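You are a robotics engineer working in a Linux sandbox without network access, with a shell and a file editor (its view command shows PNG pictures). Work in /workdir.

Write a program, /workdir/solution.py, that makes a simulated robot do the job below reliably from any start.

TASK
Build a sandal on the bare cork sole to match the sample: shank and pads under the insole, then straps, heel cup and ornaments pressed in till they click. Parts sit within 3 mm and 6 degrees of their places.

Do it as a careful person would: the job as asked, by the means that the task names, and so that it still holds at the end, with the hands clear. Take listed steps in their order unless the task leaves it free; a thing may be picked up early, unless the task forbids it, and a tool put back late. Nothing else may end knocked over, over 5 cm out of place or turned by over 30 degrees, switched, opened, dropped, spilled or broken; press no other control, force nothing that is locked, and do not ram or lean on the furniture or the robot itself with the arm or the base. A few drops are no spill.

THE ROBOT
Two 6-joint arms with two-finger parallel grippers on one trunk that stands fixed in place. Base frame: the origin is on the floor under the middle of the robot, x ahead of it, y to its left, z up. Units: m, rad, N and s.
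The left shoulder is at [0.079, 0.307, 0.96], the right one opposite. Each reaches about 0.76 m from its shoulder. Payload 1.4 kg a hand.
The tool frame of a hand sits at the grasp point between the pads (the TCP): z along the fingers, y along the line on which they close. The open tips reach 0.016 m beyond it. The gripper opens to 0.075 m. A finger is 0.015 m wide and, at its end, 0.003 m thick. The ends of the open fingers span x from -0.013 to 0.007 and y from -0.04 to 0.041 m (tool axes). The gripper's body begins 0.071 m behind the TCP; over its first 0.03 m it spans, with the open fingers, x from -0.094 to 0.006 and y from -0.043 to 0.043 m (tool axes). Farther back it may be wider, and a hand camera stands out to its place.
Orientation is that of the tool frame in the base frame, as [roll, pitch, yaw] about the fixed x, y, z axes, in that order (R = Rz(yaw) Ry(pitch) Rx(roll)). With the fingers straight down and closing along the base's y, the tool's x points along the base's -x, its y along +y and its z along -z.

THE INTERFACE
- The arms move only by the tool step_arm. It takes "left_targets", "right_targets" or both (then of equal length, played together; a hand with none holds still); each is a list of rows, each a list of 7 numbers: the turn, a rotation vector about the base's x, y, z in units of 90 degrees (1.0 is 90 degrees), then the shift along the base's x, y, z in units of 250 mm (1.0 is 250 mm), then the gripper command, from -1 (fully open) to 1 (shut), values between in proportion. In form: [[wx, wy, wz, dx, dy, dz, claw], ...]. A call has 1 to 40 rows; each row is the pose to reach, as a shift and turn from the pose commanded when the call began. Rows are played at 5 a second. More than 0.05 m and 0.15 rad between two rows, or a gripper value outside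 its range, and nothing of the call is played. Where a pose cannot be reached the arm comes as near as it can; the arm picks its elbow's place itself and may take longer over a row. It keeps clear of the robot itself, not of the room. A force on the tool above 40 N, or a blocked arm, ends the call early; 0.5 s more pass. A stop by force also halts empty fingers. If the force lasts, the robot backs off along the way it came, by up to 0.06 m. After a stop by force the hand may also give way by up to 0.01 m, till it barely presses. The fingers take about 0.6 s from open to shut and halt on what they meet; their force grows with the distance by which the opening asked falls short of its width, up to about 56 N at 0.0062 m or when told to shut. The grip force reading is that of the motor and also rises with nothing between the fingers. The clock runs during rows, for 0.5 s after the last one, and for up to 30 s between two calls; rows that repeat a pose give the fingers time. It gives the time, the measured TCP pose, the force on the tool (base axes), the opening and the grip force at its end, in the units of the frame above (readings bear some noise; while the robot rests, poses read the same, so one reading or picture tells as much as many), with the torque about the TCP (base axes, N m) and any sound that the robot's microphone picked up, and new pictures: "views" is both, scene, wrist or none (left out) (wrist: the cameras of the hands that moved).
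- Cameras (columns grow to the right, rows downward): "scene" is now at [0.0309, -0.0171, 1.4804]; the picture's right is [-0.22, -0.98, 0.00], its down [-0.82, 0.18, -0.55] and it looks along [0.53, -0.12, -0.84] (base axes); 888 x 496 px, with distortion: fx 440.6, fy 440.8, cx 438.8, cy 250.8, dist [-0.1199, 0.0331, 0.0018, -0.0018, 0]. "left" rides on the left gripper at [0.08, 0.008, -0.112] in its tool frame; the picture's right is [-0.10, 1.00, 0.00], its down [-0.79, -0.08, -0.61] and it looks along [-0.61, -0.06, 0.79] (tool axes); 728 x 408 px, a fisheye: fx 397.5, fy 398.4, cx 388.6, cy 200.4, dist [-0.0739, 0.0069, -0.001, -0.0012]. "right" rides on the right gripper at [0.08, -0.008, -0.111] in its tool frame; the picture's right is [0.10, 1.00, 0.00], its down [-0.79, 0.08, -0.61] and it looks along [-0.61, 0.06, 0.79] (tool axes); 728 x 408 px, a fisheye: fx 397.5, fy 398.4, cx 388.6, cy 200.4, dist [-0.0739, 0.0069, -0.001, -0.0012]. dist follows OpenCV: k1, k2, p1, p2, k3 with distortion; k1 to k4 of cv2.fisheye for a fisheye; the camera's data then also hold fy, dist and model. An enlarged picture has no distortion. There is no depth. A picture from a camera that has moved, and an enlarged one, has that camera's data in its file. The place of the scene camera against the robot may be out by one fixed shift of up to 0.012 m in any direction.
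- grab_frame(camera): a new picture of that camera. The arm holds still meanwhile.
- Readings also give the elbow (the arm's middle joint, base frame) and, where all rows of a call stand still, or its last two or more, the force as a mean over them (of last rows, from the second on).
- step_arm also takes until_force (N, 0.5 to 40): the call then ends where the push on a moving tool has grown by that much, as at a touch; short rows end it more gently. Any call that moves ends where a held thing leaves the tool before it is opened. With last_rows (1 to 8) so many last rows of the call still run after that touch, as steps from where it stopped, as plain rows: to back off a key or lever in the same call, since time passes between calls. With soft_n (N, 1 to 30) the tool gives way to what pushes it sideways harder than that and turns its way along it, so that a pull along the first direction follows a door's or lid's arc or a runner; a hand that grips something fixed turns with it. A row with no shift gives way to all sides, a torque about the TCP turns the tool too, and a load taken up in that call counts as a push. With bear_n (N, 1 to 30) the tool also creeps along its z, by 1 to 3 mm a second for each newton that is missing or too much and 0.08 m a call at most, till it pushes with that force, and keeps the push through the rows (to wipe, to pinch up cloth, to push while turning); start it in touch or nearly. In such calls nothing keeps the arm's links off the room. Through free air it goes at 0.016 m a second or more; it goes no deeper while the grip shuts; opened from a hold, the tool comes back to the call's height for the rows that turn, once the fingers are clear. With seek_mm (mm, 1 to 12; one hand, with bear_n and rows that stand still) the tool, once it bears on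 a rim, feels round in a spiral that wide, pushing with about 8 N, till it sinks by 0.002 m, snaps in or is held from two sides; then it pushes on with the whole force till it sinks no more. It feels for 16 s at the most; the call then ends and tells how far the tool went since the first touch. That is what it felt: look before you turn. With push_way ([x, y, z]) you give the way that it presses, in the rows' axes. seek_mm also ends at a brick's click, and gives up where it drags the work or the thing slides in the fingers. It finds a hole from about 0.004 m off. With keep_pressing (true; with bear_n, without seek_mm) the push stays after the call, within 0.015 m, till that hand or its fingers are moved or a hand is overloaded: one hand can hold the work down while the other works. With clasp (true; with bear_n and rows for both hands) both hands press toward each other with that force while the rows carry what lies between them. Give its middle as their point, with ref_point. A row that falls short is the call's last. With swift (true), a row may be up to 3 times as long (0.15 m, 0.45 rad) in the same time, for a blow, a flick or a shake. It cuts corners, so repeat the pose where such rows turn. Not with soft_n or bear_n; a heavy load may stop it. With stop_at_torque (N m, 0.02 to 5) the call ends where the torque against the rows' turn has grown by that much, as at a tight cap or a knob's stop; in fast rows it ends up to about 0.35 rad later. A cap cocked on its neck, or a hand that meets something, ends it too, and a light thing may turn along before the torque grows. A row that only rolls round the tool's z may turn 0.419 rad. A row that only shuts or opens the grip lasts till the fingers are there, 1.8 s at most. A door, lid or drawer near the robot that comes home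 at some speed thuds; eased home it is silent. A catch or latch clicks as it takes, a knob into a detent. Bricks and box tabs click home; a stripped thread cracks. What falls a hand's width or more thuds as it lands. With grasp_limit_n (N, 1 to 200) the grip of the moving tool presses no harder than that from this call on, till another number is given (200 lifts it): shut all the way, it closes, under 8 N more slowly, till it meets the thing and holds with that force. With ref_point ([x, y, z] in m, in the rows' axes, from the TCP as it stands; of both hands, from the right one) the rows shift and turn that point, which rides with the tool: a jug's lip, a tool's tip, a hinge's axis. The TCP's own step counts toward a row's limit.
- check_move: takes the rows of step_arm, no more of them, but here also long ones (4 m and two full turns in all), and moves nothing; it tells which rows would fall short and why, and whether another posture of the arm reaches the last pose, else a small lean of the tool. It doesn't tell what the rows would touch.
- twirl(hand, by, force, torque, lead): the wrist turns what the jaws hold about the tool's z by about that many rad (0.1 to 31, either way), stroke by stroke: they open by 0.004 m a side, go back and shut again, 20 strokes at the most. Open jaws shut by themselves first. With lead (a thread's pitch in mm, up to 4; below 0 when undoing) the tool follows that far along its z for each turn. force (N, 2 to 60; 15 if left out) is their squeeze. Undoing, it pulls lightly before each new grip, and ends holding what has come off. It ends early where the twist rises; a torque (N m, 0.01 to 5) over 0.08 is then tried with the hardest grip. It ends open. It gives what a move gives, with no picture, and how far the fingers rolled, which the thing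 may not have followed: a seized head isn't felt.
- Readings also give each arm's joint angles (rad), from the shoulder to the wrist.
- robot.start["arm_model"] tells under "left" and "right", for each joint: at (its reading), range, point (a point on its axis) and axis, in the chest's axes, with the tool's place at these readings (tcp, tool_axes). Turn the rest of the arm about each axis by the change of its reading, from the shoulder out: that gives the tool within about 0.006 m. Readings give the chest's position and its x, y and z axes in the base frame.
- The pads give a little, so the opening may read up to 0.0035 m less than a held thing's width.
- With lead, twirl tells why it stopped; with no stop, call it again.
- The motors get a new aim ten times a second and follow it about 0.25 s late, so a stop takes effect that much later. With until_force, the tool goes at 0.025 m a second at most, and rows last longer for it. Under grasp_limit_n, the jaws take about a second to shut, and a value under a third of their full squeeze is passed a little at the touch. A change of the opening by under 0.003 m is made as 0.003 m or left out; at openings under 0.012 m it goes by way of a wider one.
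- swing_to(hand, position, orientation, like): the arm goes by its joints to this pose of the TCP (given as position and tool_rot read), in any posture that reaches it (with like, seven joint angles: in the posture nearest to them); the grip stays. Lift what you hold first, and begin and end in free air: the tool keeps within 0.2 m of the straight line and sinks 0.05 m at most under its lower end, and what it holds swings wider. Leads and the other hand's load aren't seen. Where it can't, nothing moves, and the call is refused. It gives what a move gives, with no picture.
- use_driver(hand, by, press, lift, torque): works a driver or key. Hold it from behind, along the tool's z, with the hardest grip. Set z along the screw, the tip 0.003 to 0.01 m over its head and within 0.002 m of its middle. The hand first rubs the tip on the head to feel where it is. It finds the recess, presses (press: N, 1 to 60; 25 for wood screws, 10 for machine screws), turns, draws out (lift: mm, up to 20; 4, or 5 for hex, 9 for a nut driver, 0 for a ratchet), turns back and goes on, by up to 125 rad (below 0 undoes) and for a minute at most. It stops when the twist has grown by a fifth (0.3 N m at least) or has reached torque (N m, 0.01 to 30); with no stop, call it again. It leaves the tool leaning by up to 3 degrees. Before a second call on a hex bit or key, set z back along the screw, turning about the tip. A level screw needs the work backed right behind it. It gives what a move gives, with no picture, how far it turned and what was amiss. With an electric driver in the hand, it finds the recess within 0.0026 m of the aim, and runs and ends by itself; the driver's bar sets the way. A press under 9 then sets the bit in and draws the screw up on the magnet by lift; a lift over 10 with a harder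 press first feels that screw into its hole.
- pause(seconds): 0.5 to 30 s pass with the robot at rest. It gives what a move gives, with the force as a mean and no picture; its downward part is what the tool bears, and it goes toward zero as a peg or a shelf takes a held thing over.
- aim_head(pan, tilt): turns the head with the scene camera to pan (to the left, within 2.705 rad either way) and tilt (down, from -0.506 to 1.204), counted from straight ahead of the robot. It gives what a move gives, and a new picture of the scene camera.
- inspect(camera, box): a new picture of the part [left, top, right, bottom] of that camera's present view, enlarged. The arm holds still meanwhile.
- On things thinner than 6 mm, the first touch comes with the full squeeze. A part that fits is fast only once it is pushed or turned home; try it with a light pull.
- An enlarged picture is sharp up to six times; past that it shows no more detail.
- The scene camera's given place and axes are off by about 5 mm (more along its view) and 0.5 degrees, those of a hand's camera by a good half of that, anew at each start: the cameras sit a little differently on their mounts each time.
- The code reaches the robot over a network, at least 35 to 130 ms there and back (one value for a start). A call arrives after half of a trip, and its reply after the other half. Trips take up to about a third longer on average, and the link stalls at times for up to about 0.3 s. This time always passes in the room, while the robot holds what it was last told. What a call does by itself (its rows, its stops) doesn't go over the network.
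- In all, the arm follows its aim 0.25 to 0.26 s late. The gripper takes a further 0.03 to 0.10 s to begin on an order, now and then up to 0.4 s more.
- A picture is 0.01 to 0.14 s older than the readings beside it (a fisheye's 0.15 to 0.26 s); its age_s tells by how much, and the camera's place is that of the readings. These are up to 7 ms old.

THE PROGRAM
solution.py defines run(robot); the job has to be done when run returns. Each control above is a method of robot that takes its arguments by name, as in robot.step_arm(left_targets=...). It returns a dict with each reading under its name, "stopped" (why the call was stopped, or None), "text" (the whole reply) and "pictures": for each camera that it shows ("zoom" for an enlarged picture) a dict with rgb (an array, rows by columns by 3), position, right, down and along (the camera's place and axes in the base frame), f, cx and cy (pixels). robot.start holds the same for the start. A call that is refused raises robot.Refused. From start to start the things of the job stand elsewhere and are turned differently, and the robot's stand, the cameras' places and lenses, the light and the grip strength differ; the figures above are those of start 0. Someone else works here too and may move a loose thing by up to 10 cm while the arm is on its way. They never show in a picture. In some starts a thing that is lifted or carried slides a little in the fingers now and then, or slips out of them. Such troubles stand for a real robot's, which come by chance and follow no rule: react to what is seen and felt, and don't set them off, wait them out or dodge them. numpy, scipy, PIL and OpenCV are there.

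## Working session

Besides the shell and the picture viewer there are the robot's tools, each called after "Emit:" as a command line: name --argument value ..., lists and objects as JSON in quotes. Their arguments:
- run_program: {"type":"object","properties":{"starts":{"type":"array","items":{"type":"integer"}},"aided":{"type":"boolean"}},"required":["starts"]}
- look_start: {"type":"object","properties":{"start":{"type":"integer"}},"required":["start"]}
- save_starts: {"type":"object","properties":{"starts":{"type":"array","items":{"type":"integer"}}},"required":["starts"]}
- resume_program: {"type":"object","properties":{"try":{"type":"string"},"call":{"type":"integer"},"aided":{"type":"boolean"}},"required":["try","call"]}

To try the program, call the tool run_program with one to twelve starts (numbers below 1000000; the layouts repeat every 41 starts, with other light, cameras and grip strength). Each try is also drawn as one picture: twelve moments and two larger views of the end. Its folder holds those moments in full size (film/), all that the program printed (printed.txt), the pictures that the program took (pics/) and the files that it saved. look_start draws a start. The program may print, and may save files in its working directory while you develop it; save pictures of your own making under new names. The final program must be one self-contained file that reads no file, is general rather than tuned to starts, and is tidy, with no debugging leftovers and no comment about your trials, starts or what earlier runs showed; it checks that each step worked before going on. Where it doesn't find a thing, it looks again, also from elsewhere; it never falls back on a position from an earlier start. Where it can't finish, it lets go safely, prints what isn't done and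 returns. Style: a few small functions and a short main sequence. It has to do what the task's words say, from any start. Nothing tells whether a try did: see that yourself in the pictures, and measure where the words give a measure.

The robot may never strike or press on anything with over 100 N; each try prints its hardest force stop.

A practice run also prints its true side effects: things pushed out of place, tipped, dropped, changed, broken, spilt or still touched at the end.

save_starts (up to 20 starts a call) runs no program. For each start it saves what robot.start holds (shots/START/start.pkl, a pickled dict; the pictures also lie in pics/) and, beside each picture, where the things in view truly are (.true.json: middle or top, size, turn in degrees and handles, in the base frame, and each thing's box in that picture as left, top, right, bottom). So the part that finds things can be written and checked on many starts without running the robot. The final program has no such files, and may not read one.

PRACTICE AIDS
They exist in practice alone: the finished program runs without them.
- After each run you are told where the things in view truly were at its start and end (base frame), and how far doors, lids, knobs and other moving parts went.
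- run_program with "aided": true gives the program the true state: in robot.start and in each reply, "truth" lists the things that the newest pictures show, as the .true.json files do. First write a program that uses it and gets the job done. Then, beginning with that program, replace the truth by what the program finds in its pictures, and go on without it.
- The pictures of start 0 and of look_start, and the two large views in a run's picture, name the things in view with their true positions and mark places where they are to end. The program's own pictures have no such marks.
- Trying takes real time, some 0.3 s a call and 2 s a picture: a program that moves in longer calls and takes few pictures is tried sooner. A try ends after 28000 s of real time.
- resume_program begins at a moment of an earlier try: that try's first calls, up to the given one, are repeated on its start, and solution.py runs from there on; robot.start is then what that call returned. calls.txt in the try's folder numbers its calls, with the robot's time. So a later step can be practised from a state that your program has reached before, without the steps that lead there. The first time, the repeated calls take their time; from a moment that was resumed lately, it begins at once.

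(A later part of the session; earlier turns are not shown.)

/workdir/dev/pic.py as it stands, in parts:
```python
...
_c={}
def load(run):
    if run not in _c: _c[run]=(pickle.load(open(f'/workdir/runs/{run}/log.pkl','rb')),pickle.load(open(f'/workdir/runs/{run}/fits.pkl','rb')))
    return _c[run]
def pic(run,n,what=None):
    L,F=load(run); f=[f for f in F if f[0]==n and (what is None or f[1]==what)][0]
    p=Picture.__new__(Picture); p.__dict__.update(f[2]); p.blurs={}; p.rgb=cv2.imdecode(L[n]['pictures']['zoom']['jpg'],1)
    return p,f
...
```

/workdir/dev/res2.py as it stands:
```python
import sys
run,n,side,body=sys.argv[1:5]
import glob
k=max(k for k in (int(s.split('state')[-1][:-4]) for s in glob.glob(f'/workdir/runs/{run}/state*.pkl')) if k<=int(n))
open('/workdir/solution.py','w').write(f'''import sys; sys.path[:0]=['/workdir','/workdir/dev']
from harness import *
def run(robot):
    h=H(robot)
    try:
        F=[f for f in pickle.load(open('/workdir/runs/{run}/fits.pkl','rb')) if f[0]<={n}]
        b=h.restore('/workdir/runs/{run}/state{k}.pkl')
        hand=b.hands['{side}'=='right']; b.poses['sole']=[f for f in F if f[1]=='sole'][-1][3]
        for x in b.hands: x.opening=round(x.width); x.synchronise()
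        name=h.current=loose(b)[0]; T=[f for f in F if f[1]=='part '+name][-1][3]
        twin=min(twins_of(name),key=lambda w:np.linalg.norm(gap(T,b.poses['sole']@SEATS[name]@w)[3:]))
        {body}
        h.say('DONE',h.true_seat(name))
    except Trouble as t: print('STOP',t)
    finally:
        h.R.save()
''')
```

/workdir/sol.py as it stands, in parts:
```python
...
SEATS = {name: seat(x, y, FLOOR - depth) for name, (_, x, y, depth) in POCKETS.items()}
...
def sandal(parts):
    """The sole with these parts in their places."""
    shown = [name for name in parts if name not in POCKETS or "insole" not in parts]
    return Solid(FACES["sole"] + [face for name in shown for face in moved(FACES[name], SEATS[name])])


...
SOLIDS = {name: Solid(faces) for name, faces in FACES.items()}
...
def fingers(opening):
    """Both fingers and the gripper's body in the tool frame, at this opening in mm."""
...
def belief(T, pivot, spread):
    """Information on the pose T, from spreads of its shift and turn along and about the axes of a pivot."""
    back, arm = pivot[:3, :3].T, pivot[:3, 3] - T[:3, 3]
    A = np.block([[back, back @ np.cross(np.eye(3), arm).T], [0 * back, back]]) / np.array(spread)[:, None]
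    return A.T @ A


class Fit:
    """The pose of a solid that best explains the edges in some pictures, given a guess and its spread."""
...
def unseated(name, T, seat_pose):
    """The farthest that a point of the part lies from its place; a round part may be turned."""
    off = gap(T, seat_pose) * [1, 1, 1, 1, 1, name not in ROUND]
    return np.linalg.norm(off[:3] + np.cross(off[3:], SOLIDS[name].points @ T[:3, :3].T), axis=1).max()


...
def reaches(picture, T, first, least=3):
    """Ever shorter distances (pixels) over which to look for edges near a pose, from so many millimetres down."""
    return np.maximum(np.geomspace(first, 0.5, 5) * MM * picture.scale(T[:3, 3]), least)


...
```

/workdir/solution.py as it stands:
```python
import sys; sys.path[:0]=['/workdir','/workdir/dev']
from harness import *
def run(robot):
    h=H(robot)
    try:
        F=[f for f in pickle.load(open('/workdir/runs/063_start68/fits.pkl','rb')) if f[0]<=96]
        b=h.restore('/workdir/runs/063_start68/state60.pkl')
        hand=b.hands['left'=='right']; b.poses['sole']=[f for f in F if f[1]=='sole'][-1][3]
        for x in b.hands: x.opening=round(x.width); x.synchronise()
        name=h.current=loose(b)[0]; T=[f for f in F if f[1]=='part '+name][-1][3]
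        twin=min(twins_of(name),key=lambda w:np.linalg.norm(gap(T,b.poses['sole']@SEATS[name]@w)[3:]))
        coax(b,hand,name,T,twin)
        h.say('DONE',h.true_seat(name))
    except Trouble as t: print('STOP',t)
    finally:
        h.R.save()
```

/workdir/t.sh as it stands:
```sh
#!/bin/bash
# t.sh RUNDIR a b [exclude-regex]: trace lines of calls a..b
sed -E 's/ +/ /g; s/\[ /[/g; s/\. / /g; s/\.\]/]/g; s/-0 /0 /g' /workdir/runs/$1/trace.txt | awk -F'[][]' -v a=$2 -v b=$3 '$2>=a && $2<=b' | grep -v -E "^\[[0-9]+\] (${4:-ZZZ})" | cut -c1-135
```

```bash
cd /workdir && ./t.sh 070_start68 0 200 "sole|home" | head -70
```

```text
[3] part shank l q 0.89 n 298 [-4.6 -0.1 1.1 3.9 3.1 -1.7]
[3] unseated 4.401724863896306 TRUE [-13.2 0.7 4.9] yaw -2.0 tilt 7
[8] stroke 1.0 0 [3.3 -0.5 0 ] [0.8 0 -0.6] [-3.2, 0.2, 5.0]
[9] stroke 1.5 0 [3.3 -0.5 0 ] [1.3 0.2 -0.7] [-3.0, 0.4, 5.8]
[10] stroke 2.0 0 [3.3 -0.5 0 ] [1.6 0 -0.5] [-2.8, 1.8, 5.7]
[11] stroke 2.5 0 [3.3 -0.5 0 ] [2.4 0 -0.7] [-3.3, 0.4, 5.8]
[12] stroke 3.0 0 [3.3 -0.5 0 ] [13.9 -2.4 -0.9] [-1.6, -0.4, 3.2]
[16] part shank l q 0.95 n 361 [-8.4 -1.1 0.8 -3.1 3.4 -0.1]
[16] unseated 7.737312650656708 TRUE [-11.2 -0.3 2.9] yaw -1.0 tilt 4
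[21] stroke 1.0 0 [7.2 1.7 0 ] [1.5 0.5 0.1] [-3.9, -0.2, 6.7]
[22] stroke 1.5 0 [7.2 1.7 0 ] [1.9 0.6 0.3] [-3.4, 0.2, 7.0]
[23] stroke 2.0 0 [7.2 1.7 0 ] [2.3 0.8 0.2] [-2.2, 0.4, 6.5]
[24] stroke 2.5 0 [7.2 1.7 0 ] [8.4 1.2 0.5] [-1.8, -0.8, 4.5]
[25] stroke 3.0 0 [7.2 1.7 0 ] [9.6 1.3 0 ] [-3.5, -0.6, 4.9]
[26] stroke 3.5 0 [7.2 1.7 0 ] [13.9 2.4 0.1] [-3.2, -0.5, 3.5]
[30] part shank l q 0.98 n 341 [-4.7 -0.8 0.6 -3.1 3.1 0 ]
[30] unseated 4.646782493770539 TRUE [-7.2 -0.3 2.9] yaw 0.0 tilt 4
[35] stroke 1.0 0 [3.4 1.5 0 ] [0.9 1.1 -0.1] [-3.0, -0.3, 5.3]
[36] stroke 1.5 0 [3.4 1.5 0 ] [1.2 1.3 -0.1] [-2.3, -0.3, 5.3]
[37] stroke 2.0 0 [3.4 1.5 0 ] [1.2 1.3 -0.4] [-1.7, -0.7, 5.4]
[38] stroke 2.5 0 [3.4 1.5 0 ] [1.7 1.5 -0.4] [-4.3, -0.5, 5.9]
[39] stroke 3.0 0 [3.4 1.5 0 ] [7.7 5.2 -0.4] [-1.7, -0.4, 3.5]
[43] part shank l q 0.99 n 327 [-3.9 -0.5 0.4 -1.4 3 0 ]
[43] unseated 3.8936969810661326 TRUE [-6.2 -0.3 2.9] yaw 0.0 tilt 4
[48] stroke 1.0 0 [2.6 0.9 0 ] [0.9 0.8 0.1] [-3.2, -0.7, 5.2]
[49] stroke 1.5 0 [2.6 0.9 0 ] [1.2 0.9 0.1] [-2.9, 0.4, 5.3]
[50] stroke 2.0 0 [2.6 0.9 0 ] [1.6 1.4 0.1] [-2.5, -1.0, 5.4]
[51] stroke 2.5 0 [2.6 0.9 0 ] [2 1.5 0.2] [-3.3, -0.1, 5.5]
[52] stroke 3.0 0 [2.6 0.9 0 ] [2.8 1.7 0 ] [-4.0, 0.1, 4.4]
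[53] stroke 3.5 0 [2.6 0.9 0 ] [9.6 3.6 0.4] [-1.8, 0.1, 1.7]
[57] part shank l q 0.99 n 330 [-2.9 -0.2 0.7 -1.3 3 0.3]
[57] unseated 3.126742491308796 TRUE [-5.2 0.7 2.9] yaw 0.0 tilt 4
[62] stroke 1.0 0 [1.7 0.6 0 ] [0.8 1.1 -0.2] [-2.1, 0.4, 5.1]
[63] stroke 1.5 0 [1.7 0.6 0 ] [1 1.6 -0.1] [-2.5, -0.1, 4.6]
[64] stroke 2.0 0 [1.7 0.6 0 ] [1.3 1.9 0 ] [-3.0, 1.0, 4.1]
[65] stroke 2.5 0 [1.7 0.6 0 ] [1.8 2.3 0 ] [-1.7, -0.1, 5.3]
[66] stroke 3.0 0 [1.7 0.6 0 ] [3.2 2.8 0.1] [-2.2, -0.3, 5.4]
[67] stroke 3.5 0 [1.7 0.6 0 ] [5.9 3.3 0 ] [-2.9, -0.6, 3.8]
[71] part shank l q 0.98 n 336 [-1.6 -0.2 0.7 -1.5 2.9 0.3]
[71] unseated 2.700738525770262 TRUE [-3.2 0.7 2.9] yaw 0.0 tilt 4
[77] stroke 1.0 0 [0.6 0.6 0 ] [0.4 1.1 -0.2] [-1.5, -0.1, 5.4]
[78] stroke 1.5 0 [0.6 0.6 0 ] [0.8 1.3 -0.2] [-2.1, -0.7, 5.2]
[79] stroke 2.0 0 [0.6 0.6 0 ] [1 1.5 -0.1] [-1.9, -1.3, 5.7]
[80] stroke 2.5 0 [0.6 0.6 0 ] [1.1 1.8 -0.1] [-0.8, -1.7, 5.8]
[81] stroke 3.0 0 [0.6 0.6 0 ] [1.7 2.1 -0.1] [-0.4, -1.8, 4.7]
[82] stroke 3.5 0 [0.6 0.6 0 ] [4.3 4.7 0 ] [-3.0, -2.2, 3.7]
[86] part shank l q 0.91 n 333 [-0.5 -0.3 -0.1 0.6 2 0.5]
[86] unseated 1.9242529583752044 TRUE [-2.2 0.7 2.9] yaw 0.0 tilt 4
[86] DONE TRUE [-2.2 0.7 2.9] yaw 0.0 tilt 4
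```

```bash
cd /workdir && python3 dev/res2.py 063_start41 168 left 'coax(b,hand,name,T,twin)'; grep -h -E "^\[168\] part" runs/063_start41/trace.txt; grep -h -E "^\[214\] part" runs/063_start50/trace.txt;  grep -h -E "^\[210\] part" runs/063_start54/trace.txt
```

```text
[168] part heel pad l q 0.92 n 486 [-2.6  2.2  6.6 12.5 15.6 -0.8]
[214] part insole l q 0.92 n 469 [ 0.3 -1.3  2.5 -0.4 -1.4  0.7]
[210] part insole l q 0.95 n 472 [ 4.  -2.1  3.6 -0.9 -3.8  0.8]
```

Emit:
resume_program --try "063_start41" --call 168 --aided true

```text
start 41: the program ran to its end; ended at 385 s after 43 calls; force stops 0; side effects: none; picture: runs/071_start41/film.png
truly, at the start (base frame, m): cork sole middle [0.569, -0.141, 0.757], turned -180.0 degrees; shoe shank middle [0.586, 0.181, 0.755], turned -157.0 degrees; heel pad middle [0.698, 0.248, 0.744], turned 167.0 degrees; forefoot pad middle [0.513, 0.262, 0.744], turned -31.0 degrees; leather insole middle [0.44, 0.148, 0.756], turned 174.0 degrees; heel cup middle [0.467, -0.15, 0.763], turned 0.0 degrees; toe strap middle [0.549, -0.358, 0.749], turned 146.0 degrees; wide strap middle [0.453, -0.045, 0.757], turned -147.0 degrees; instep strap middle [0.441, -0.559, 0.753], turned 77.0 degrees; small dome stud middle [0.449, -0.228, 0.747], turned 29.0 degrees; sandal buckle middle [0.673, -0.518, 0.762], turned 172.0 degrees; large dome stud middle [0.617, -0.432, 0.747], turned -72.0 degrees; insole rest middle [0.441, 0.15, 0.747], turned -96.0 degrees; shank block middle [0.586, 0.181, 0.746], turned -67.0 degrees
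truly, at the end (base frame, m): cork sole middle [0.569, -0.141, 0.757], turned -180.0 degrees; shoe shank middle [0.571, -0.124, 0.768], turned 1.0 degrees; heel pad middle [0.57, -0.05, 0.766], turned 135.0 degrees; leather insole middle [0.44, 0.148, 0.756], turned 174.0 degrees; heel cup middle [0.467, -0.15, 0.763], turned 0.0 degrees; toe strap middle [0.549, -0.358, 0.749], turned 146.0 degrees; wide strap middle [0.453, -0.045, 0.757], turned -147.0 degrees; instep strap middle [0.441, -0.559, 0.753], turned 77.0 degrees; small dome stud middle [0.449, -0.228, 0.747], turned 29.0 degrees; sandal buckle middle [0.673, -0.518, 0.762], turned 172.0 degrees; large dome stud middle [0.617, -0.432, 0.747], turned -72.0 degrees; finished sandal middle [0.712, -0.136, 0.795], turned -173.0 degrees; shank block middle [0.586, 0.181, 0.746], turned -67.0 degrees; sample sign middle [0.74, -0.355, 0.765], turned -90.0 degrees
```

```bash
cd /workdir && ./t.sh 071_start41 0 200 "sole|home" | head -50; python3 dev/res2.py 063_start50 214 left 'coax(b,hand,name,T,twin)'
```

```text
[3] part heel pad l q 0.91 n 489 [-2.8 2.4 6.7 12.9 15.4 1.5]
[3] unseated 10.60189656650694 TRUE [-0.6 0.5 6.4] yaw -41.0 tilt 20
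[8] stroke 1.0 2 [0.8 -1.3 0 ] [-1.3 -2.2 -0.4] [0.7, 0.0, 4.2]
[9] stroke 1.5 2 [0.8 -1.3 0 ] [-1.1 -3.8 -0.7] [-0.2, -0.4, 4.6]
[10] stroke 2.0 2 [0.8 -1.3 0 ] [-1.7 -5.4 -0.8] [-0.1, 0.3, 3.9]
[11] stroke 2.5 2 [0.8 -1.3 0 ] [-1.9 -6.3 -1 ] [0.1, 0.2, 4.4]
[12] stroke 3.0 2 [0.8 -1.3 0 ] [-2.4 -8.1 -0.9] [-0.2, -0.1, 3.9]
[16] part heel pad l q 0.90 n 480 [-2 2.1 5.9 14.9 15.2 0.4]
[16] unseated 10.685492865857228 TRUE [-0.6 0.5 5.4] yaw -40.0 tilt 21
[21] stroke 1.0 2 [-0.1 -1.3 0 ] [-3.7 -5.3 -0.5] [0.0, 0.1, 4.3]
[25] part heel pad l q 0.92 n 464 [-1.5 1.8 5.3 14.5 13 0.2]
[25] unseated 9.972667521103844 TRUE [-0.6 0.5 5.4] yaw -39.0 tilt 19
[30] stroke 1.0 2 [-0.4 -1.1 0 ] [-4.1 -5.4 -0.6] [0.0, -0.5, 5.1]
[34] part heel pad l q 0.94 n 420 [-1.1 1.6 4.7 14 9.5 -0.3]
[34] unseated 8.762368830054209 TRUE [-0.6 0.5 4.4] yaw -39.0 tilt 17
[39] stroke 1.0 2 [-0.6 -1.4 0 ] [-5.9 -7.4 -0.8] [0.1, 0.0, 5.3]
[43] part heel pad l q 0.81 n 229 [0.1 0.5 0 1 0.2 0 ]
[43] unseated 0.5805232832253031 TRUE [0.4 0.5 -0.6] yaw -45.0 tilt 0
[43] DONE TRUE [0.4 0.5 -0.6] yaw -45.0 tilt 0
```

Emit:
resume_program --try "063_start50" --call 214 --aided true

```text
start 50: the program ran to its end; ended at 455 s after 25 calls; force stops 0; side effects: none; picture: runs/072_start50/film.png
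truly, at the start (base frame, m): cork sole middle [0.533, 0.033, 0.757], turned -177.0 degrees; shoe shank middle [0.507, 0.289, 0.755], turned 157.0 degrees; heel pad middle [0.678, 0.275, 0.744], turned 119.0 degrees; forefoot pad middle [0.605, 0.254, 0.744], turned -142.0 degrees; leather insole middle [0.409, 0.303, 0.756], turned 175.0 degrees; heel cup middle [0.402, -0.129, 0.763], turned -131.0 degrees; toe strap middle [0.423, 0.111, 0.749], turned 119.0 degrees; wide strap middle [0.569, -0.191, 0.757], turned 9.0 degrees; instep strap middle [0.435, -0.354, 0.753], turned 64.0 degrees; small dome stud middle [0.539, -0.245, 0.747], turned 114.0 degrees; sandal buckle middle [0.643, -0.371, 0.762], turned 141.0 degrees; large dome stud middle [0.49, -0.165, 0.747], turned 4.0 degrees; insole rest middle [0.41, 0.304, 0.747], turned -95.0 degrees; shank block middle [0.507, 0.289, 0.746], turned -113.0 degrees; vacuum flask middle [0.45, -0.77, 1.086], turned 0.0 degrees; ornament stand middle [0.614, -0.348, 0.749], turned -129.0 degrees
truly, at the end (base frame, m): cork sole middle [0.532, 0.034, 0.757], turned -177.0 degrees; leather insole middle [0.532, 0.035, 0.773], turned -177.0 degrees; heel cup middle [0.402, -0.129, 0.763], turned -131.0 degrees; toe strap middle [0.423, 0.111, 0.749], turned 119.0 degrees; wide strap middle [0.569, -0.191, 0.757], turned 9.0 degrees; instep strap middle [0.435, -0.354, 0.753], turned 64.0 degrees; small dome stud middle [0.539, -0.245, 0.747], turned 114.0 degrees; sandal buckle middle [0.643, -0.371, 0.762], turned 141.0 degrees; large dome stud middle [0.49, -0.165, 0.747], turned 4.0 degrees; finished sandal middle [0.662, 0.008, 0.795], turned -176.0 degrees; shank block middle [0.507, 0.289, 0.746], turned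 -113.0 degrees; insole rest middle [0.41, 0.304, 0.747], turned -95.0 degrees; sample sign middle [0.69, -0.205, 0.765], turned -90.0 degrees; ornament stand middle [0.614, -0.348, 0.749], turned -129.0 degrees
```

```bash
cd /workdir && ./t.sh 072_start50 0 200 "sole|home" | head -40; python3 dev/res2.py 063_start54 210 left 'coax(b,hand,name,T,twin)'
```

```text
[3] part insole l q 0.91 n 468 [0.3 -1.3 2.6 -0.4 -1.4 0.7]
[3] unseated 3.7543888822210185 TRUE [1 -3 1.9] yaw 1.0 tilt 1
[11] stroke 1.0 2 [-1.5 1.4 0 ] [-0.5 -0.5 -0.4] [1.6, -1.5, 7.5]
[12] stroke 1.5 2 [-1.5 1.4 0 ] [-0.5 0 -0.8] [0.8, -0.3, 8.4]
[13] stroke 2.0 2 [-1.5 1.4 0 ] [-0.2 1 -1 ] [1.5, -1.0, 8.1]
[14] stroke 2.5 2 [-1.5 1.4 0 ] [-1.3 1.4 -1.7] [1.0, -0.9, 8.1]
[15] stroke 3.0 2 [-1.5 1.4 0 ] [-1.2 1.7 -1.7] [1.4, -2.8, 7.5]
[16] stroke 3.5 2 [-1.5 1.4 0 ] [-1.4 2.2 -2.2] [1.6, -1.9, 8.3]
[17] stroke 4.0 2 [-1.5 1.4 0 ] [-1.6 2.2 -2.3] [3.1, -2.5, 7.8]
[18] stroke 4.5 2 [-1.5 1.4 0 ] [-2.2 3 -2.5] [2.7, -2.3, 8.6]
[19] stroke 5.0 2 [-1.5 1.4 0 ] [-6.9 6.9 -5.7] [1.3, -2.1, 7.6]
[25] part insole l q 0.95 n 345 [-0.8 1 1.2 0.3 0.3 -0.2]
[25] unseated 1.6160356172135337 TRUE [0 1 -0.1] yaw 0.0 tilt 0
[25] DONE TRUE [0 1 -0.1] yaw 0.0 tilt 0
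```

Emit:
resume_program --try "063_start54" --call 210 --aided true

```text
start 54: the program ran to its end; ended at 440 s after 19 calls; force stops 0; side effects: none; picture: runs/073_start54/film.png
truly, at the start (base frame, m): cork sole middle [0.45, 0.01, 0.757], turned -180.0 degrees; shoe shank middle [0.412, 0.35, 0.755], turned 168.0 degrees; heel pad middle [0.517, 0.468, 0.744], turned 97.0 degrees; forefoot pad middle [0.382, 0.458, 0.744], turned 74.0 degrees; leather insole middle [0.292, 0.415, 0.756], turned -177.0 degrees; heel cup middle [0.449, -0.325, 0.763], turned -26.0 degrees; toe strap middle [0.244, -0.272, 0.749], turned -128.0 degrees; wide strap middle [0.308, -0.05, 0.757], turned -153.0 degrees; instep strap middle [0.346, -0.315, 0.753], turned -78.0 degrees; small dome stud middle [0.237, -0.201, 0.747], turned -56.0 degrees; sandal buckle middle [0.545, -0.224, 0.762], turned 176.0 degrees; large dome stud middle [0.307, -0.169, 0.747], turned -120.0 degrees; shank block middle [0.412, 0.35, 0.746], turned -102.0 degrees; ornament stand middle [0.508, -0.222, 0.749], turned -94.0 degrees; insole rest middle [0.292, 0.416, 0.747], turned -87.0 degrees; finished sandal middle [0.576, 0.125, 0.795], turned -179.0 degrees
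truly, at the end (base frame, m): cork sole middle [0.449, 0.01, 0.757], turned -180.0 degrees; leather insole middle [0.449, 0.01, 0.773], turned -180.0 degrees; heel cup middle [0.449, -0.325, 0.763], turned -26.0 degrees; toe strap middle [0.244, -0.272, 0.749], turned -128.0 degrees; wide strap middle [0.308, -0.05, 0.757], turned -153.0 degrees; instep strap middle [0.346, -0.315, 0.753], turned -78.0 degrees; small dome stud middle [0.237, -0.201, 0.747], turned -56.0 degrees; sandal buckle middle [0.545, -0.224, 0.762], turned 176.0 degrees; large dome stud middle [0.307, -0.169, 0.747], turned -120.0 degrees; finished sandal middle [0.576, 0.125, 0.795], turned -179.0 degrees; sample sign middle [0.59, -0.105, 0.765], turned -90.0 degrees; ornament stand middle [0.508, -0.222, 0.749], turned -94.0 degrees; shank block middle [0.413, 0.35, 0.746], turned -102.0 degrees; vacuum flask middle [0.35, -0.67, 1.086], turned 0.0 degrees; insole rest middle [0.292, 0.416, 0.747], turned -87.0 degrees
```

```bash
cd /workdir && for d in runs/05[0-9]_* runs/06[0-3]_*; do [ -f $d/trace.txt ] && grep -h -B1 -A1 "part shank" $d/trace.txt | sed -E 's/ +/ /g' | grep -E "home|part shank|unseated" | awk -v d=$(basename $d) '{ if ($2=="home") h=substr($3,1,4); else if ($2=="part") {q=$6; } else {print d, "home",h,"q",q, "uns",substr($3,1,4), $5,$6,$7,$8,$9,$10,$11,$12; h="-"} }' | head -4; done | head -70
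```

```text
050_start3 home  q 1.00 uns 0.32        
051_start4 home  q 0.86 uns 2.18        
051_start4 home 0.74 q 0.97 uns 6.79        
051_start4 home 0.82 q 0.98 uns 6.46        
051_start4 home - q 1.00 uns 0.62        
051_start5 home  q 0.99 uns 0.73        
051_start6 home  q 1.00 uns 0.29        
052_start0 home  q 1.00 uns 0.52        
052_start1 home  q 1.00 uns 0.57        
052_start10 home  q 0.90 uns 2.08        
052_start10 home - q 0.94 uns 2.22        
052_start10 home 0.57 q 0.97 uns 6.90        
052_start10 home - q 0.93 uns 1.03        
052_start4 home  q 1.00 uns 0.39        
052_start6 home  q 0.98 uns 0.62        
052_start7 home  q 1.00 uns 0.38        
052_start8 home  q 0.99 uns 0.86        
052_start9 home  q 0.99 uns 0.84        
055_start0 home  q 1.00 uns 0.62        
055_start1 home  q 0.99 uns 0.46        
055_start10 home  q 1.00 uns 0.85        
055_start2 home  q 1.00 uns 0.33        
055_start4 home  q 1.00 uns 0.39        
055_start7 home  q 1.00 uns 0.78        
055_start8 home  q 0.99 uns 0.63        
055_start9 home  q 0.99 uns 0.30        
057_start0 home  q 1.00 uns 0.61        
057_start1 home  q 0.99 uns 0.84        
057_start10 home  q 0.92 uns 2.10        
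057_start10 home - q 1.00 uns 0.34        
057_start11 home  q 0.99 uns 0.60        
057_start4 home  q 1.00 uns 0.34        
057_start5 home 0.63 q 0.97 uns 4.97        
057_start5 home - q 0.98 uns 1.32        
057_start7 home  q 0.99 uns 0.75        
057_start9 home  q 0.99 uns 0.38        
058_start12 home  q 0.97 uns 2.16        
058_start12 home 0.84 q 1.00 uns 2.46        
058_start12 home - q 0.88 uns 1.52        
058_start14 home  q 1.00 uns 0.70        
058_start16 home  q 1.00 uns 0.54        
058_start41 home  q 1.00 uns 0.66        
058_start44 home  q 0.99 uns 0.87        
058_start45 home  q 1.00 uns 0.57        
058_start47 home  q 0.99 uns 1.00        
059_start13 home  q 1.00 uns 0.23        
059_start15 home  q 0.99 uns 0.40        
059_start17 home  q 1.00 uns 0.45        
059_start18 home  q 1.00 uns 0.38        
059_start19 home  q 0.97 uns 1.17        
059_start20 home 0.73 q 1.00 uns 3.87        
059_start20 home 0.51 q 0.97 uns 5.57        
059_start20 home 0.51 q 0.97 uns 5.58        
059_start20 home 0.55 q 0.96 uns 5.53        
059_start21 home 0.90 q 0.99 uns 3.68        
059_start21 home - q 0.99 uns 0.50        
059_start22 home  q 1.00 uns 0.36        
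060_start2 home  q 0.99 uns 0.85        
060_start23 home  q 0.98 uns 0.65        
060_start24 home 0.66 q 0.97 uns 5.32        
060_start24 home - q 0.98 uns 1.01        
060_start25 home  q 0.98 uns 0.62        
060_start26 home  q 1.00 uns 1.04        
060_start28 home  q 1.00 uns 0.89        
060_start29 home  q 1.00 uns 0.66        
060_start8 home  q 0.99 uns 0.83        
063_start41 home  q 1.00 uns 0.69        
063_start45 home  q 1.00 uns 1.18        
063_start48 home  q 1.00 uns 1.17        
063_start50 home  q 0.99 uns 0.52        
```

```bash
cd /workdir && cat dev/harness.py | head -150; cat src/30_vision.py
```

```text
import sys,time,pickle,os; sys.path[:0]=['/workdir','/workdir/dev']
import sol
from sol import *
from logrig import Logged
np.set_printoptions(precision=1,suppress=True,linewidth=200)
U=np.array([1e3]*3+[57.3]*3)
class H:
    def __init__(s,robot):
        s.R=Logged(robot); s.out=open('trace.txt','w'); s.fits=[]; s.t0=time.time(); sol.trace=s.trace; s.bench=None; s.current=None
    def say(s,*a):
        with np.printoptions(precision=1,suppress=True): print(f'[{len(s.R.log)-1}]',*a,flush=True,file=s.out)
    def trace(s,what,*a):
        if a and isinstance(a[0],Hand) and len(a)>3 and isinstance(a[3],Fit):
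            hand,p,solid,fit,T=a[:5]; others=a[5] if len(a)>5 else ()
            o=Outline(p,solid,fit.T,others,700); im=(255*(p.rgb/255.)**.7).astype(np.uint8)
            if len(o.points):
                off,pw=o.measure(p,3)
                for x,u,b in zip(o.pixels,off,pw): cv2.circle(im,tuple((x*16).astype(int)),16,(0,255,0) if abs(u)<1.5 and b>.3 else (255,0,255),-1,cv2.LINE_AA,4)
            n=len(s.R.log)-1; cv2.imwrite(f'f{n:04d}_{what.replace(" ","_")}.jpg',im[...,::-1])
            s.fits.append((n,what,{k:v for k,v in p.__dict__.items() if k not in('rgb','blurs')},fit.T,T,hand.tool,hand.width)); pickle.dump(s.fits,open('fits.pkl','wb'))
            s.say(what,hand.side[0],f'q {fit.quality:.2f} n {fit.seen}',gap(fit.T,T)*U)
        elif what=='built': s.say('BUILT',*a,s.true_seat(a[0])); s.check(a[0])
        elif what in("touch","down","aim","pressed","unseated"): s.say(what,*a,s.true_seat(s.current,what not in ("pressed","unseated")))
        elif what=='gripped': s.current=a[0]; s.say(what,*a)
        else: s.say(what,*a)
    def true_seat(s,name,mouth=False):
        from tf import TRUE
        tr=s.truth()
        if 'cork sole' not in tr: return ''
        k=[x for kk,x in tr.items() if kk.startswith(TRUE.get(name,name))]
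        if not k: return ''
        S=lying('sole',0,*tr['cork sole']['centre'][:2],np.radians(tr['cork sole']['yaw']))
        return f"TRUE {((np.array(k[0]['centre'])-middle_of(name,S@SEATS[name]))*1e3-UP*DEPTHS[name]*mouth).round(1)} yaw {(k[0]['yaw']-tr['cork sole']['yaw']+90)%180-90} tilt {k[0]['tilt']}"
    def check(s,tag=''):
        b=s.bench; st=dict(table=b.table,poses=b.poses,built=b.built,correction=b.correction,strayed=b.strayed,hands=[{k:v for k,v in h.__dict__.items() if k!='rig'} for h in b.hands])
        n=len(s.R.log)-1; pickle.dump(st,open(f'state{n}.pkl','wb')); s.say('CHECKPOINT',tag,'t',b.rig.readings['time_s'],'wall',round(time.time()-s.t0))
    def restore(s,path):
        st=pickle.load(open(path,'rb')); b=s.bench=Bench.__new__(Bench); b.rig=Rig(s.R); b.hands=[]
        for d in st.pop('hands'):
            h=Hand.__new__(Hand); h.__dict__.update(dict(tried=[],failed=[],hold=None),**d); h.rig=b.rig; h.nominal=Arm(h.side); b.hands.append(h)
        b.strayed=set(); b.__dict__.update(st); return b
    def truth(s):
        d={}
        for e in s.R.log:
            for t in e.get('truth') or []: d[t['name']]=t
        return d
    def compare(s):
        from tf import TRUE
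        np.set_printoptions(precision=1)
        tr=s.truth(); out=[]
        for n,T in s.bench.poses.items():
            k=[x for kk,x in tr.items() if kk.startswith(TRUE.get(n,n))]
            if k: out.append(f"{n[:6]} {(middle_of(n,T)-k[0]['centre'])*1e3}")
        s.say(' '.join(out))

def full(robot):
    h=H(robot); B=sol.Bench
    def bench(r): h.bench=B(r); return h.bench
    sol.Bench=bench; cal=sol.calibrate
    def calibrate(b): cal(b); h.compare(); h.check('calibrated')
    sol.calibrate=calibrate
    try: sol.run(h.R)
    finally:
        for n in SEATS: h.say('END',n,h.true_seat(n))
        h.say('WALL',round(time.time()-h.t0),'MB',__import__('resource').getrusage(0).ru_maxrss//1024); h.R.save()


# ---------------------------------------------------------------- seeing

def tone(rgb):
    """Brightness, redness and yellowness, such that light and colour cast only add to them."""
    r, g, b = np.moveaxis(np.log(np.asarray(rgb, np.float32) + 6), -1, 0)
    return np.stack([0.35 * (r + g + b) / 3, 1.3 * (r - g), 0.9 * (g - b)], -1).astype(np.float32)


def sample(image, pixels):
    x, y = np.moveaxis(pixels.astype(np.float32), -1, 0)
    return cv2.remap(image, x, y, cv2.INTER_LINEAR, borderMode=cv2.BORDER_REPLICATE)


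def raw_pixels(lens, points):
    """Where points in a camera's frame show in its distorted picture."""
    r = np.linalg.norm(points[:, :2], axis=1, keepdims=True) + 1e-9
    out = np.arctan2(r, points[:, 2:]) if lens["model"] == "fisheye" else r / points[:, 2:]
    return lens["f"] * out * (1 + lens["dist"][0] * out ** 2 + lens["dist"][1] * out ** 4) * points[:, :2] / r + [lens["cx"], lens["cy"]]


class Picture:
    """A picture without distortion and its camera's pose in some frame."""

    def __init__(self, shot, T=None):
        self.T = pose(np.c_[shot["right"], shot["down"], shot["along"]], shot["position"]) if T is None else T
        self.f, self.centre = shot["f"], np.array([shot["cx"], shot["cy"]]) - 0.5
        self.rgb = np.asarray(shot["rgb"])
        self.size = np.array(self.rgb.shape[1::-1])
        self.blurs = {}

    def placed(self, T):
        other = copy.copy(self)
        other.T, other.blurs = T, {}
        return other

    def scale(self, point):
        """Pixels to a metre at this point."""
        return self.f / ((point - self.T[:3, 3]) @ self.T[:3, 2])

    def tones(self, blur):
        if blur not in self.blurs:
            self.blurs[blur] = tone(cv2.GaussianBlur(self.rgb.astype(np.float32), (0, 0), blur))
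        return self.blurs[blur]

    def pixels(self, points):
        local = (points - self.T[:3, 3]) @ self.T[:3, :3]
        return local[..., :2] / np.maximum(local[..., 2:], 1e-3) * self.f + self.centre

    def shows(self, points, margin=0):
        pixels = self.pixels(points)
        return ((pixels > margin) & (pixels < self.size - margin)).all(-1)

    def read(self, pixels, blur):
        return sample(self.tones(blur), pixels)


class Outline:
    """Points on the visible edges of a solid, with the change of tone to be expected across each."""

    def __init__(self, picture, solid, T, others=(), count=400):
        view = inv(picture.T)
        local = view @ T
        front = ((inv(local)[:3, 3] - solid.anchor) * solid.normal).sum(1) > 0
        a, b = front[solid.sides.T]
        edges = np.flatnonzero((a != b) | (a & solid.sharp))
        ends = picture.pixels(apply(T, solid.ends[edges]))
        along = ends[:, 1] - ends[:, 0]
        shown = ((ends.max(1) > 0) & (ends.min(1) < picture.size)).all(1)
        run = np.r_[0, np.cumsum(np.minimum(np.linalg.norm(along, axis=1), 1000) * shown + 1e-9)]
        at = (np.arange(count) + (0.5 + 0.618 * np.arange(count)) % 1) / count * run[-1]
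        k = np.maximum(np.searchsorted(run, at) - 1, 0)
        edge, part = edges[k], (at - run[k]) / (run[k + 1] - run[k])
        points = solid.ends[edge, 0] + part[:, None] * (solid.ends[edge, 1] - solid.ends[edge, 0])
        depth, pixels = apply(local, points)[:, 2], picture.pixels(apply(T, points))
        normal = unit(along[k])[:, ::-1] * [1, -1]
        rays = (np.r_[pixels - 0.05 * normal, pixels + 0.05 * normal] - picture.centre) / picture.f
        z, face = solid.hit(local, rays)
        own = face >= 0
        material = np.where(own, solid.material[face], TABLE)
        for other, place in others:
            z2, face2 = other.hit(view @ place, rays)
            nearer = z2 < z
            z[nearer], material[nearer], own[nearer] = z2[nearer], other.material[face2[nearer]], False
        z, own, material, face = (v.reshape(2, -1) for v in (z, own, material, face))
        on = own & ((np.abs(z - depth) < 0.6 * MM) | (face[..., None] == solid.sides[edge]).any(-1))
        smooth = on.all(0) & (material[0] == material[1]) & (solid.normal[face].prod(0).sum(1) > 0.8)
        keep = on.any(0) & (on | (z > depth - 0.6 * MM)).all(0) & ~smooth & picture.shows(apply(T, points), 3) & (depth > 0.02)
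        self.edge, self.part, self.points, self.normal = edge[keep], part[keep], points[keep], normal[keep]
        self.pixels, self.material, self.on = pixels[keep], material[:, keep], on[:, keep]
        self.change = TONES[self.material[1]] - TONES[self.material[0]]
        self.plain = np.linalg.norm(self.change, axis=1) < 0.05
        self.change[self.plain] = [0.1, 0, 0]
        self.spacing = run[-1] / count

    def strength(self, step):
        """How well steps of tone, one set for each point, agree with those expected: 0 to 1."""
        shape = (-1,) + (1,) * (step.ndim - 2)
        size = np.linalg.norm(self.change, axis=1).reshape(shape)
        seen = np.einsum("n...k,nk->n...", step, unit(self.change).astype(np.float32))
        seen = np.where(self.plain.reshape(shape), np.abs(step[..., 0]), seen)
        return np.maximum(seen, 0) / (np.abs(seen) + 0.25 * size + 0.03)

    def measure(self, picture, reach):
        """Offset of the best edge within reach (pixels) along each point's normal, and its strength."""
        blur = 0.8 if reach < 10 else 1.5
        stride = max(0.5, reach / 16)
        s = np.arange(-reach, reach + 0.01, stride)
        line = self.pixels[:, None] + s[:, None] * self.normal[:, None]
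        n, t = self.normal[:, None], self.normal[:, None, ::-1] * [1, -1]
        step = sum(picture.read(line + 1.3 * blur * n + k * t, blur) - picture.read(line - 1.3 * blur * n + k * t, blur)
                   for k in (-1.5, 0, 1.5)) / 3
        power = self.strength(step)
        peak = (power[:, 1:-1] >= power[:, :-2]) & (power[:, 1:-1] > power[:, 2:])
        best = np.argmax(peak * power[:, 1:-1] * (1 - 0.35 * (s[1:-1] / reach) ** 2), axis=1)
        rows = np.arange(len(best))
        a, b, c = (power[rows, best + i] for i in range(3))
        offset = s[best + 1] + stride * np.clip(0.5 * (a - c) / np.minimum(a - 2 * b + c, -1e-6), -1, 1)
        return offset, b * peak[rows, best]


def slopes(picture, outline, T):
    """Pixels by which each outline point moves along its normal for a nudge of the pose T."""
    world = apply(T, outline.points)
    local = (world - picture.T[:3, 3]) @ picture.T[:3, :3]
    n = outline.normal
    g = np.c_[n, -(n * local[:, :2]).sum(1) / local[:, 2]] * (picture.f / local[:, 2:]) @ picture.T[:3, :3].T
    return np.c_[g, np.cross(world - T[:3, 3], g)]


def slide(picture, outline, reach):
    """The shift in the picture, up to reach pixels, at which the outline fits best, and how well."""
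    stride = max(1.5, reach / 20)
    s = np.arange(-reach, reach + 0.01, stride)
    grid = np.stack(np.meshgrid(s, s), -1).reshape(-1, 2)
    blur = round(0.7 * stride * 2) / 2
    at, n = outline.pixels[:, None] + grid, 1.5 * blur * outline.normal[:, None]
    power = outline.strength(picture.read(at + n, blur) - picture.read(at - n, blur))
    weight = np.where(outline.plain, 0.3, 1.0)
    score = weight @ power / weight.sum() * (1 - 0.1 * (grid ** 2).sum(1) / reach ** 2)
    return grid[score.argmax()], score.max()


def swung(picture, solid, T, reach, others=()):
    """The pose T, swung about the camera by up to reach metres to where the solid's outline fits best."""
    outline = Outline(picture, solid, T, others, 250)
    if len(outline.points) < 15:
        return T
    eye, middle = picture.T[:3, 3], apply(T, outline.points).mean(0)
    step = picture.T[:3, :2] @ slide(picture, outline, reach * picture.scale(middle))[0] / picture.scale(middle)
    R = Rotation.align_vectors([middle + step - eye], [middle - eye])[0].as_matrix()
    return pose(R, eye - R @ eye) @ T


def belief(T, pivot, spread):
    """Information on the pose T, from spreads of its shift and turn along and about the axes of a pivot."""
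    back, arm = pivot[:3, :3].T, pivot[:3, 3] - T[:3, 3]
    A = np.block([[back, back @ np.cross(np.eye(3), arm).T], [0 * back, back]]) / np.array(spread)[:, None]
    return A.T @ A


class Fit:
    """The pose of a solid that best explains the edges in some pictures, given a guess and its spread."""

    def __init__(self, views, solid, guess, spread, reaches=(16, 8, 4, 3), start=None, count=500):
        self.T = guess if start is None else start
        prior = np.diag(1 / np.square(spread)) if np.ndim(spread) == 1 else spread
        self.quality, self.info, self.seen = 0.0, prior, 0
        for reach in reaches:
            outlines = [(p, Outline(p, solid, self.T, others, count)) for p, others in views]
            outlines = [(p, o) for p, o in outlines if len(o.points)]
            if sum(len(o.points) for _, o in outlines) < 15:
                self.quality = 0.0
                return
            J = np.concatenate([slopes(p, o, self.T) for p, o in outlines])
            offset, power = np.concatenate([o.measure(p, reach) for p, o in outlines], axis=1)
            plain = np.concatenate([o.plain for _, o in outlines])
            density = np.concatenate([np.full(len(o.points), min(1, o.spacing / 12)) for _, o in outlines])
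            trust = np.clip(power / 0.6, 0, 1) ** 2 * np.where(plain, 0.3, 1) * density
            d, pull = np.zeros(6), gap(guess, self.T)
            for scale in reach * np.geomspace(0.6, 0.2, 6):
                w = trust / (1 + ((offset - J @ d) / scale) ** 2) ** 2 / (0.7 * scale) ** 2
                self.info = J.T @ (w[:, None] * J) + prior
                d = np.linalg.solve(self.info, J.T @ (w * offset) + prior @ pull)
            self.T = nudged(self.T, d)
            good = (np.abs(offset - J @ d) < reach / 2) & (power > 0.3)
            self.quality, self.seen = np.average(good, weights=np.where(plain, 0.1, 1)), len(good)
```

```bash
cd /workdir && cat dev/logrig.py; cat dev/padbias2.py | head -40; ls runs/063_start41 | head -20; du -sh runs; df -h . | tail -1
```

```text
import sys,time,pickle; sys.path[:0]=['/workdir','/workdir/dev']
import numpy as np
np.set_printoptions(precision=2,suppress=True,linewidth=200)
class Logged:
    """wraps robot; keeps every call"""
    def __init__(s,robot):
        s._r=robot; s.start=robot.start; s.Refused=robot.Refused; s.log=[dict(robot.start,n=0,call='start',args={})]; s.notes=[]
    def __getattr__(s,name):
        def f(**k):
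            t=time.time(); r=getattr(s._r,name)(**k)
            e={kk:v for kk,v in r.items() if kk!='arm_model'}; e.update(call=name,args=k,n=len(s.log),wall=time.time()-t); s.pack(e); s.log.append(e); return r
        return f
    def pack(s,e):
        import cv2
        if e.get('pictures'): e['pictures']={k:v if v['rgb'] is None else dict(v,rgb=None,jpg=cv2.imencode('.jpg',np.asarray(v['rgb']),[1,97,cv2.IMWRITE_JPEG_SAMPLING_FACTOR,cv2.IMWRITE_JPEG_SAMPLING_FACTOR_444])[1]) for k,v in e['pictures'].items()}
    def save(s):
        s.pack(s.log[0]); pickle.dump(s.log,open('log.pkl','wb'))
from pic import *
import re,os
name=sys.argv[1]; data=[]
for d in sorted(glob.glob('/workdir/runs/05[7-9]*')+glob.glob('/workdir/runs/06[03]*')):
    run=os.path.basename(d)
    try: L,F=load(run); T=open(d+'/trace.txt').read().split('\n')
    except Exception: continue
    fs=[f for f in F if f[1]=='part '+name]
    if not fs: continue
    n=fs[0][0]; dn=[l for l in T if '] down' in l and int(l[1:l.index(']')])<n][-1]
    v=[np.array(x.split(),float) for x in re.findall(r'\[([-\d. ]+)\]',dn)[1:]]
    if len(v)<2: continue
    err=v[1]-v[0][:3]
    hs=[f for f in F if f[1]=='hold '+name and f[0]<n]
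    close=[f for f in hs if not any(g[0]==f[0] and g[1]=='sole' for g in F)][-1]
    last=hs[-1]; ray=unit(middle_of(name,last[3])-last[2]['T'][:3,3]); h=np.hypot(*ray[:2])
    p,f=pic(run,close[0],close[1]); ray0=unit(middle_of(name,f[3])-p.T[:3,3])
    data.append((run,p,f,err,ray)); sys.modules['pic']._c.clear()
    print(run,f'h {h:.2f} along {err[:2]@ray[:2]/h:5.1f} across {np.cross(ray/h,err)[2]:5.1f} z {err[2]:5.1f} closefit moved {(middle_of(name,f[3])-middle_of(name,f[4]))@ray0*1e3:5.1f} w {f[6]:.1f}',(inv(f[5])@f[3]@shift(0,0,.009))[:3,3]*1e3)
pickle.dump(data,open('/workdir/v/pads.pkl','wb'))
calls.txt
f0017_calibration.jpg
f0020_calibration.jpg
f0022_calibration.jpg
f0025_calibration.jpg
f0027_calibration.jpg
f0029_calibration.jpg
f0034_calibration.jpg
f0037_calibration.jpg
f0039_calibration.jpg
f0042_calibration.jpg
f0045_calibration.jpg
f0047_calibration.jpg
f0062_shank.jpg
f0064_shank.jpg
f0074_hold_shank.jpg
f0076_hold_shank.jpg
f0085_shank.jpg
f0087_shank.jpg
f0098_hold_shank.jpg
16G	runs
/dev/vda        252G   18G   64G  22% /
```

```bash
cd /workdir/dev && cat pic.py && cat > absent.py <<'E'
from pic import *
import os
for d in sorted(glob.glob('/workdir/runs/06[03]*'))[:14]:
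    run=os.path.basename(d)
    try: L,F=load(run)
    except Exception: continue
    out=[]
    for src,name,built in (('part shank','forefoot pad',('shank',)),('part shank','heel pad',('shank',)),('part forefoot pad','insole',('shank','heel pad','forefoot pad')),('calibration','shank',())):
        fs=[f for f in F if f[1]==src]
        if not fs: continue
        n=fs[-1][0]; p,f=pic(run,n,src)
        S=f[3] if src=='calibration' else [g for g in F if g[0]==n and g[1]=='sole'][-1][3]
        solid=SOLIDS[name]; T=S@SEATS[name]; others=[(sandal(built),S),(fingers(round(f[6],1)),f[5])]
        prior=belief(T,T,0.002*np.r_[1,1,1,1/solid.high[[1,0]],1/solid.radius])
        fit=Fit([(p,others)],solid,T,prior,reaches(p,T,2.5))
        out.append(f'{name[:5]} q{fit.quality:.2f} n{fit.seen} u{unseated(name,fit.T,T)*1e3:.1f}')
    print(run,*out); sys.modules['pic']._c.clear()
E
python3 absent.py; cd ..; grep -h -E "part (insole|heel pad|forefoot pad)" runs/06[03]*/trace.txt | sed -E 's/.*part (.).* q ([0-9.]+).*/\1 \2/' | sort | awk '{a[$1]=a[$1]" "$2} END{for(k in a) print k,a[k]}'
```

```text
import sys,pickle,glob; sys.path[:0]=['/workdir','/workdir/dev']
from sol import *
np.set_printoptions(precision=2,suppress=True,linewidth=200)
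_c={}
def load(run):
    if run not in _c: _c[run]=(pickle.load(open(f'/workdir/runs/{run}/log.pkl','rb')),pickle.load(open(f'/workdir/runs/{run}/fits.pkl','rb')))
    return _c[run]
def pic(run,n,what=None):
    L,F=load(run); f=[f for f in F if f[0]==n and (what is None or f[1]==what)][0]
    p=Picture.__new__(Picture); p.__dict__.update(f[2]); p.blurs={}; p.rgb=cv2.imdecode(L[n]['pictures']['zoom']['jpg'],1)
    return p,f
def state(run,n):
    k=max(k for k in (int(s.split('state')[-1][:-4]) for s in glob.glob(f'/workdir/runs/{run}/state*.pkl')) if k<=n)
    return pickle.load(open(f'/workdir/runs/{run}/state{k}.pkl','rb'))
def draw(p,solid,T,others=(),crop=True,size=400):
    o=Outline(p,solid,T,others,700); im=(255*(p.rgb/255.)**.7).astype(np.uint8)
    px=p.pixels(apply(T,solid.points)); c=(px.min(0)+px.max(0))/2; r=np.ptp(px,axis=0).max()*.65; s=size/2/r
    im=cv2.warpAffine(im,np.array([[s,0,size/2-s*c[0]],[0,s,size/2-s*c[1]]]),(size,size),flags=cv2.INTER_CUBIC)
    if len(o.points):
        off,pw=o.measure(p,3)
        for x,u,b,pl in zip(o.pixels,off,pw,o.plain): cv2.circle(im,tuple((((x-c)*s+size/2)*16).astype(int)),16,(0,255,0) if abs(u)<1.5 and b>.3 else (0,128,255) if pl else (255,0,255),-1,cv2.LINE_AA,4)
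    return im[...,::-1]
060_start2 foref q0.05 n119 u0.8 heel  q1.00 n191 u2.1 insol q0.91 n288 u3.5 shank q0.18 n294 u1.6
060_start23 foref q0.02 n86 u1.0 heel  q0.54 n149 u2.9 insol q0.86 n303 u2.1 shank q0.42 n335 u1.1
060_start24 foref q0.03 n93 u0.9 heel  q0.33 n231 u3.3 insol q0.26 n205 u2.4 shank q0.16 n310 u1.7
060_start25 foref q0.09 n169 u0.6 heel  q0.78 n205 u2.8 insol q0.89 n289 u3.0 shank q0.21 n337 u1.4
060_start26 foref q0.03 n189 u1.2 heel  q0.48 n78 u2.3 insol q0.93 n183 u2.1 shank q0.82 n237 u2.0
060_start28 foref q0.08 n140 u1.4 heel  q0.26 n229 u2.0 insol q0.83 n198 u2.0 shank q0.10 n241 u1.4
060_start29 foref q0.04 n102 u1.0 heel  q0.91 n211 u2.7 insol q0.54 n338 u3.2 shank q0.13 n298 u2.0
060_start8 foref q0.00 n60 u0.7 heel  q0.78 n231 u3.7 insol q0.93 n288 u2.3 shank q0.54 n228 u1.4
063_start41 foref q0.66 n220 u2.1 heel  q0.04 n121 u1.0 insol q0.20 n214 u2.4 shank q0.32 n296 u0.9
063_start45 foref q0.02 n117 u0.4 heel  q0.70 n213 u2.7 insol q0.98 n163 u2.9 shank q0.23 n303 u1.6
063_start48 foref q0.03 n135 u0.5 heel  q0.65 n219 u2.6 insol q0.87 n285 u3.1 shank q0.21 n312 u1.6
063_start50 foref q0.21 n75 u2.3 heel  q0.68 n25 u1.4 insol q0.89 n274 u3.9 shank q0.27 n281 u2.7
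063_start54 foref q0.03 n72 u1.6 heel  q0.78 n233 u3.5 insol q0.88 n263 u2.9 shank q0.22 n305 u2.1
063_start58 foref q0.00 n134 u1.0 heel  q0.39 n110 u2.1 shank q0.24 n277 u1.8
h  0.64 0.70 0.82 0.83 0.85 0.85 0.87 0.88 0.88 0.89 0.89 0.89 0.89 0.89 0.90 0.90 0.90 0.90 0.90 0.91 0.91 0.91 0.91 0.91 0.92 0.92 0.92 0.92 0.93 0.93 0.93 0.93 0.93 0.93 0.94 0.94 0.94 0.94 0.96 0.96 0.97
i  0.85 0.85 0.86 0.86 0.88 0.89 0.91 0.92 0.92 0.92 0.93 0.94 0.94 0.94 0.94 0.95 0.95 0.95 0.95 0.95 0.95 0.95 0.96 0.96 0.96 0.96 0.96 0.96 0.97 0.97 0.97 0.97 0.97 0.97 0.98 0.99
f  0.81 0.87 0.87 0.87 0.87 0.89 0.89 0.89 0.89 0.89 0.89 0.90 0.90 0.90 0.90 0.90 0.91 0.93
```

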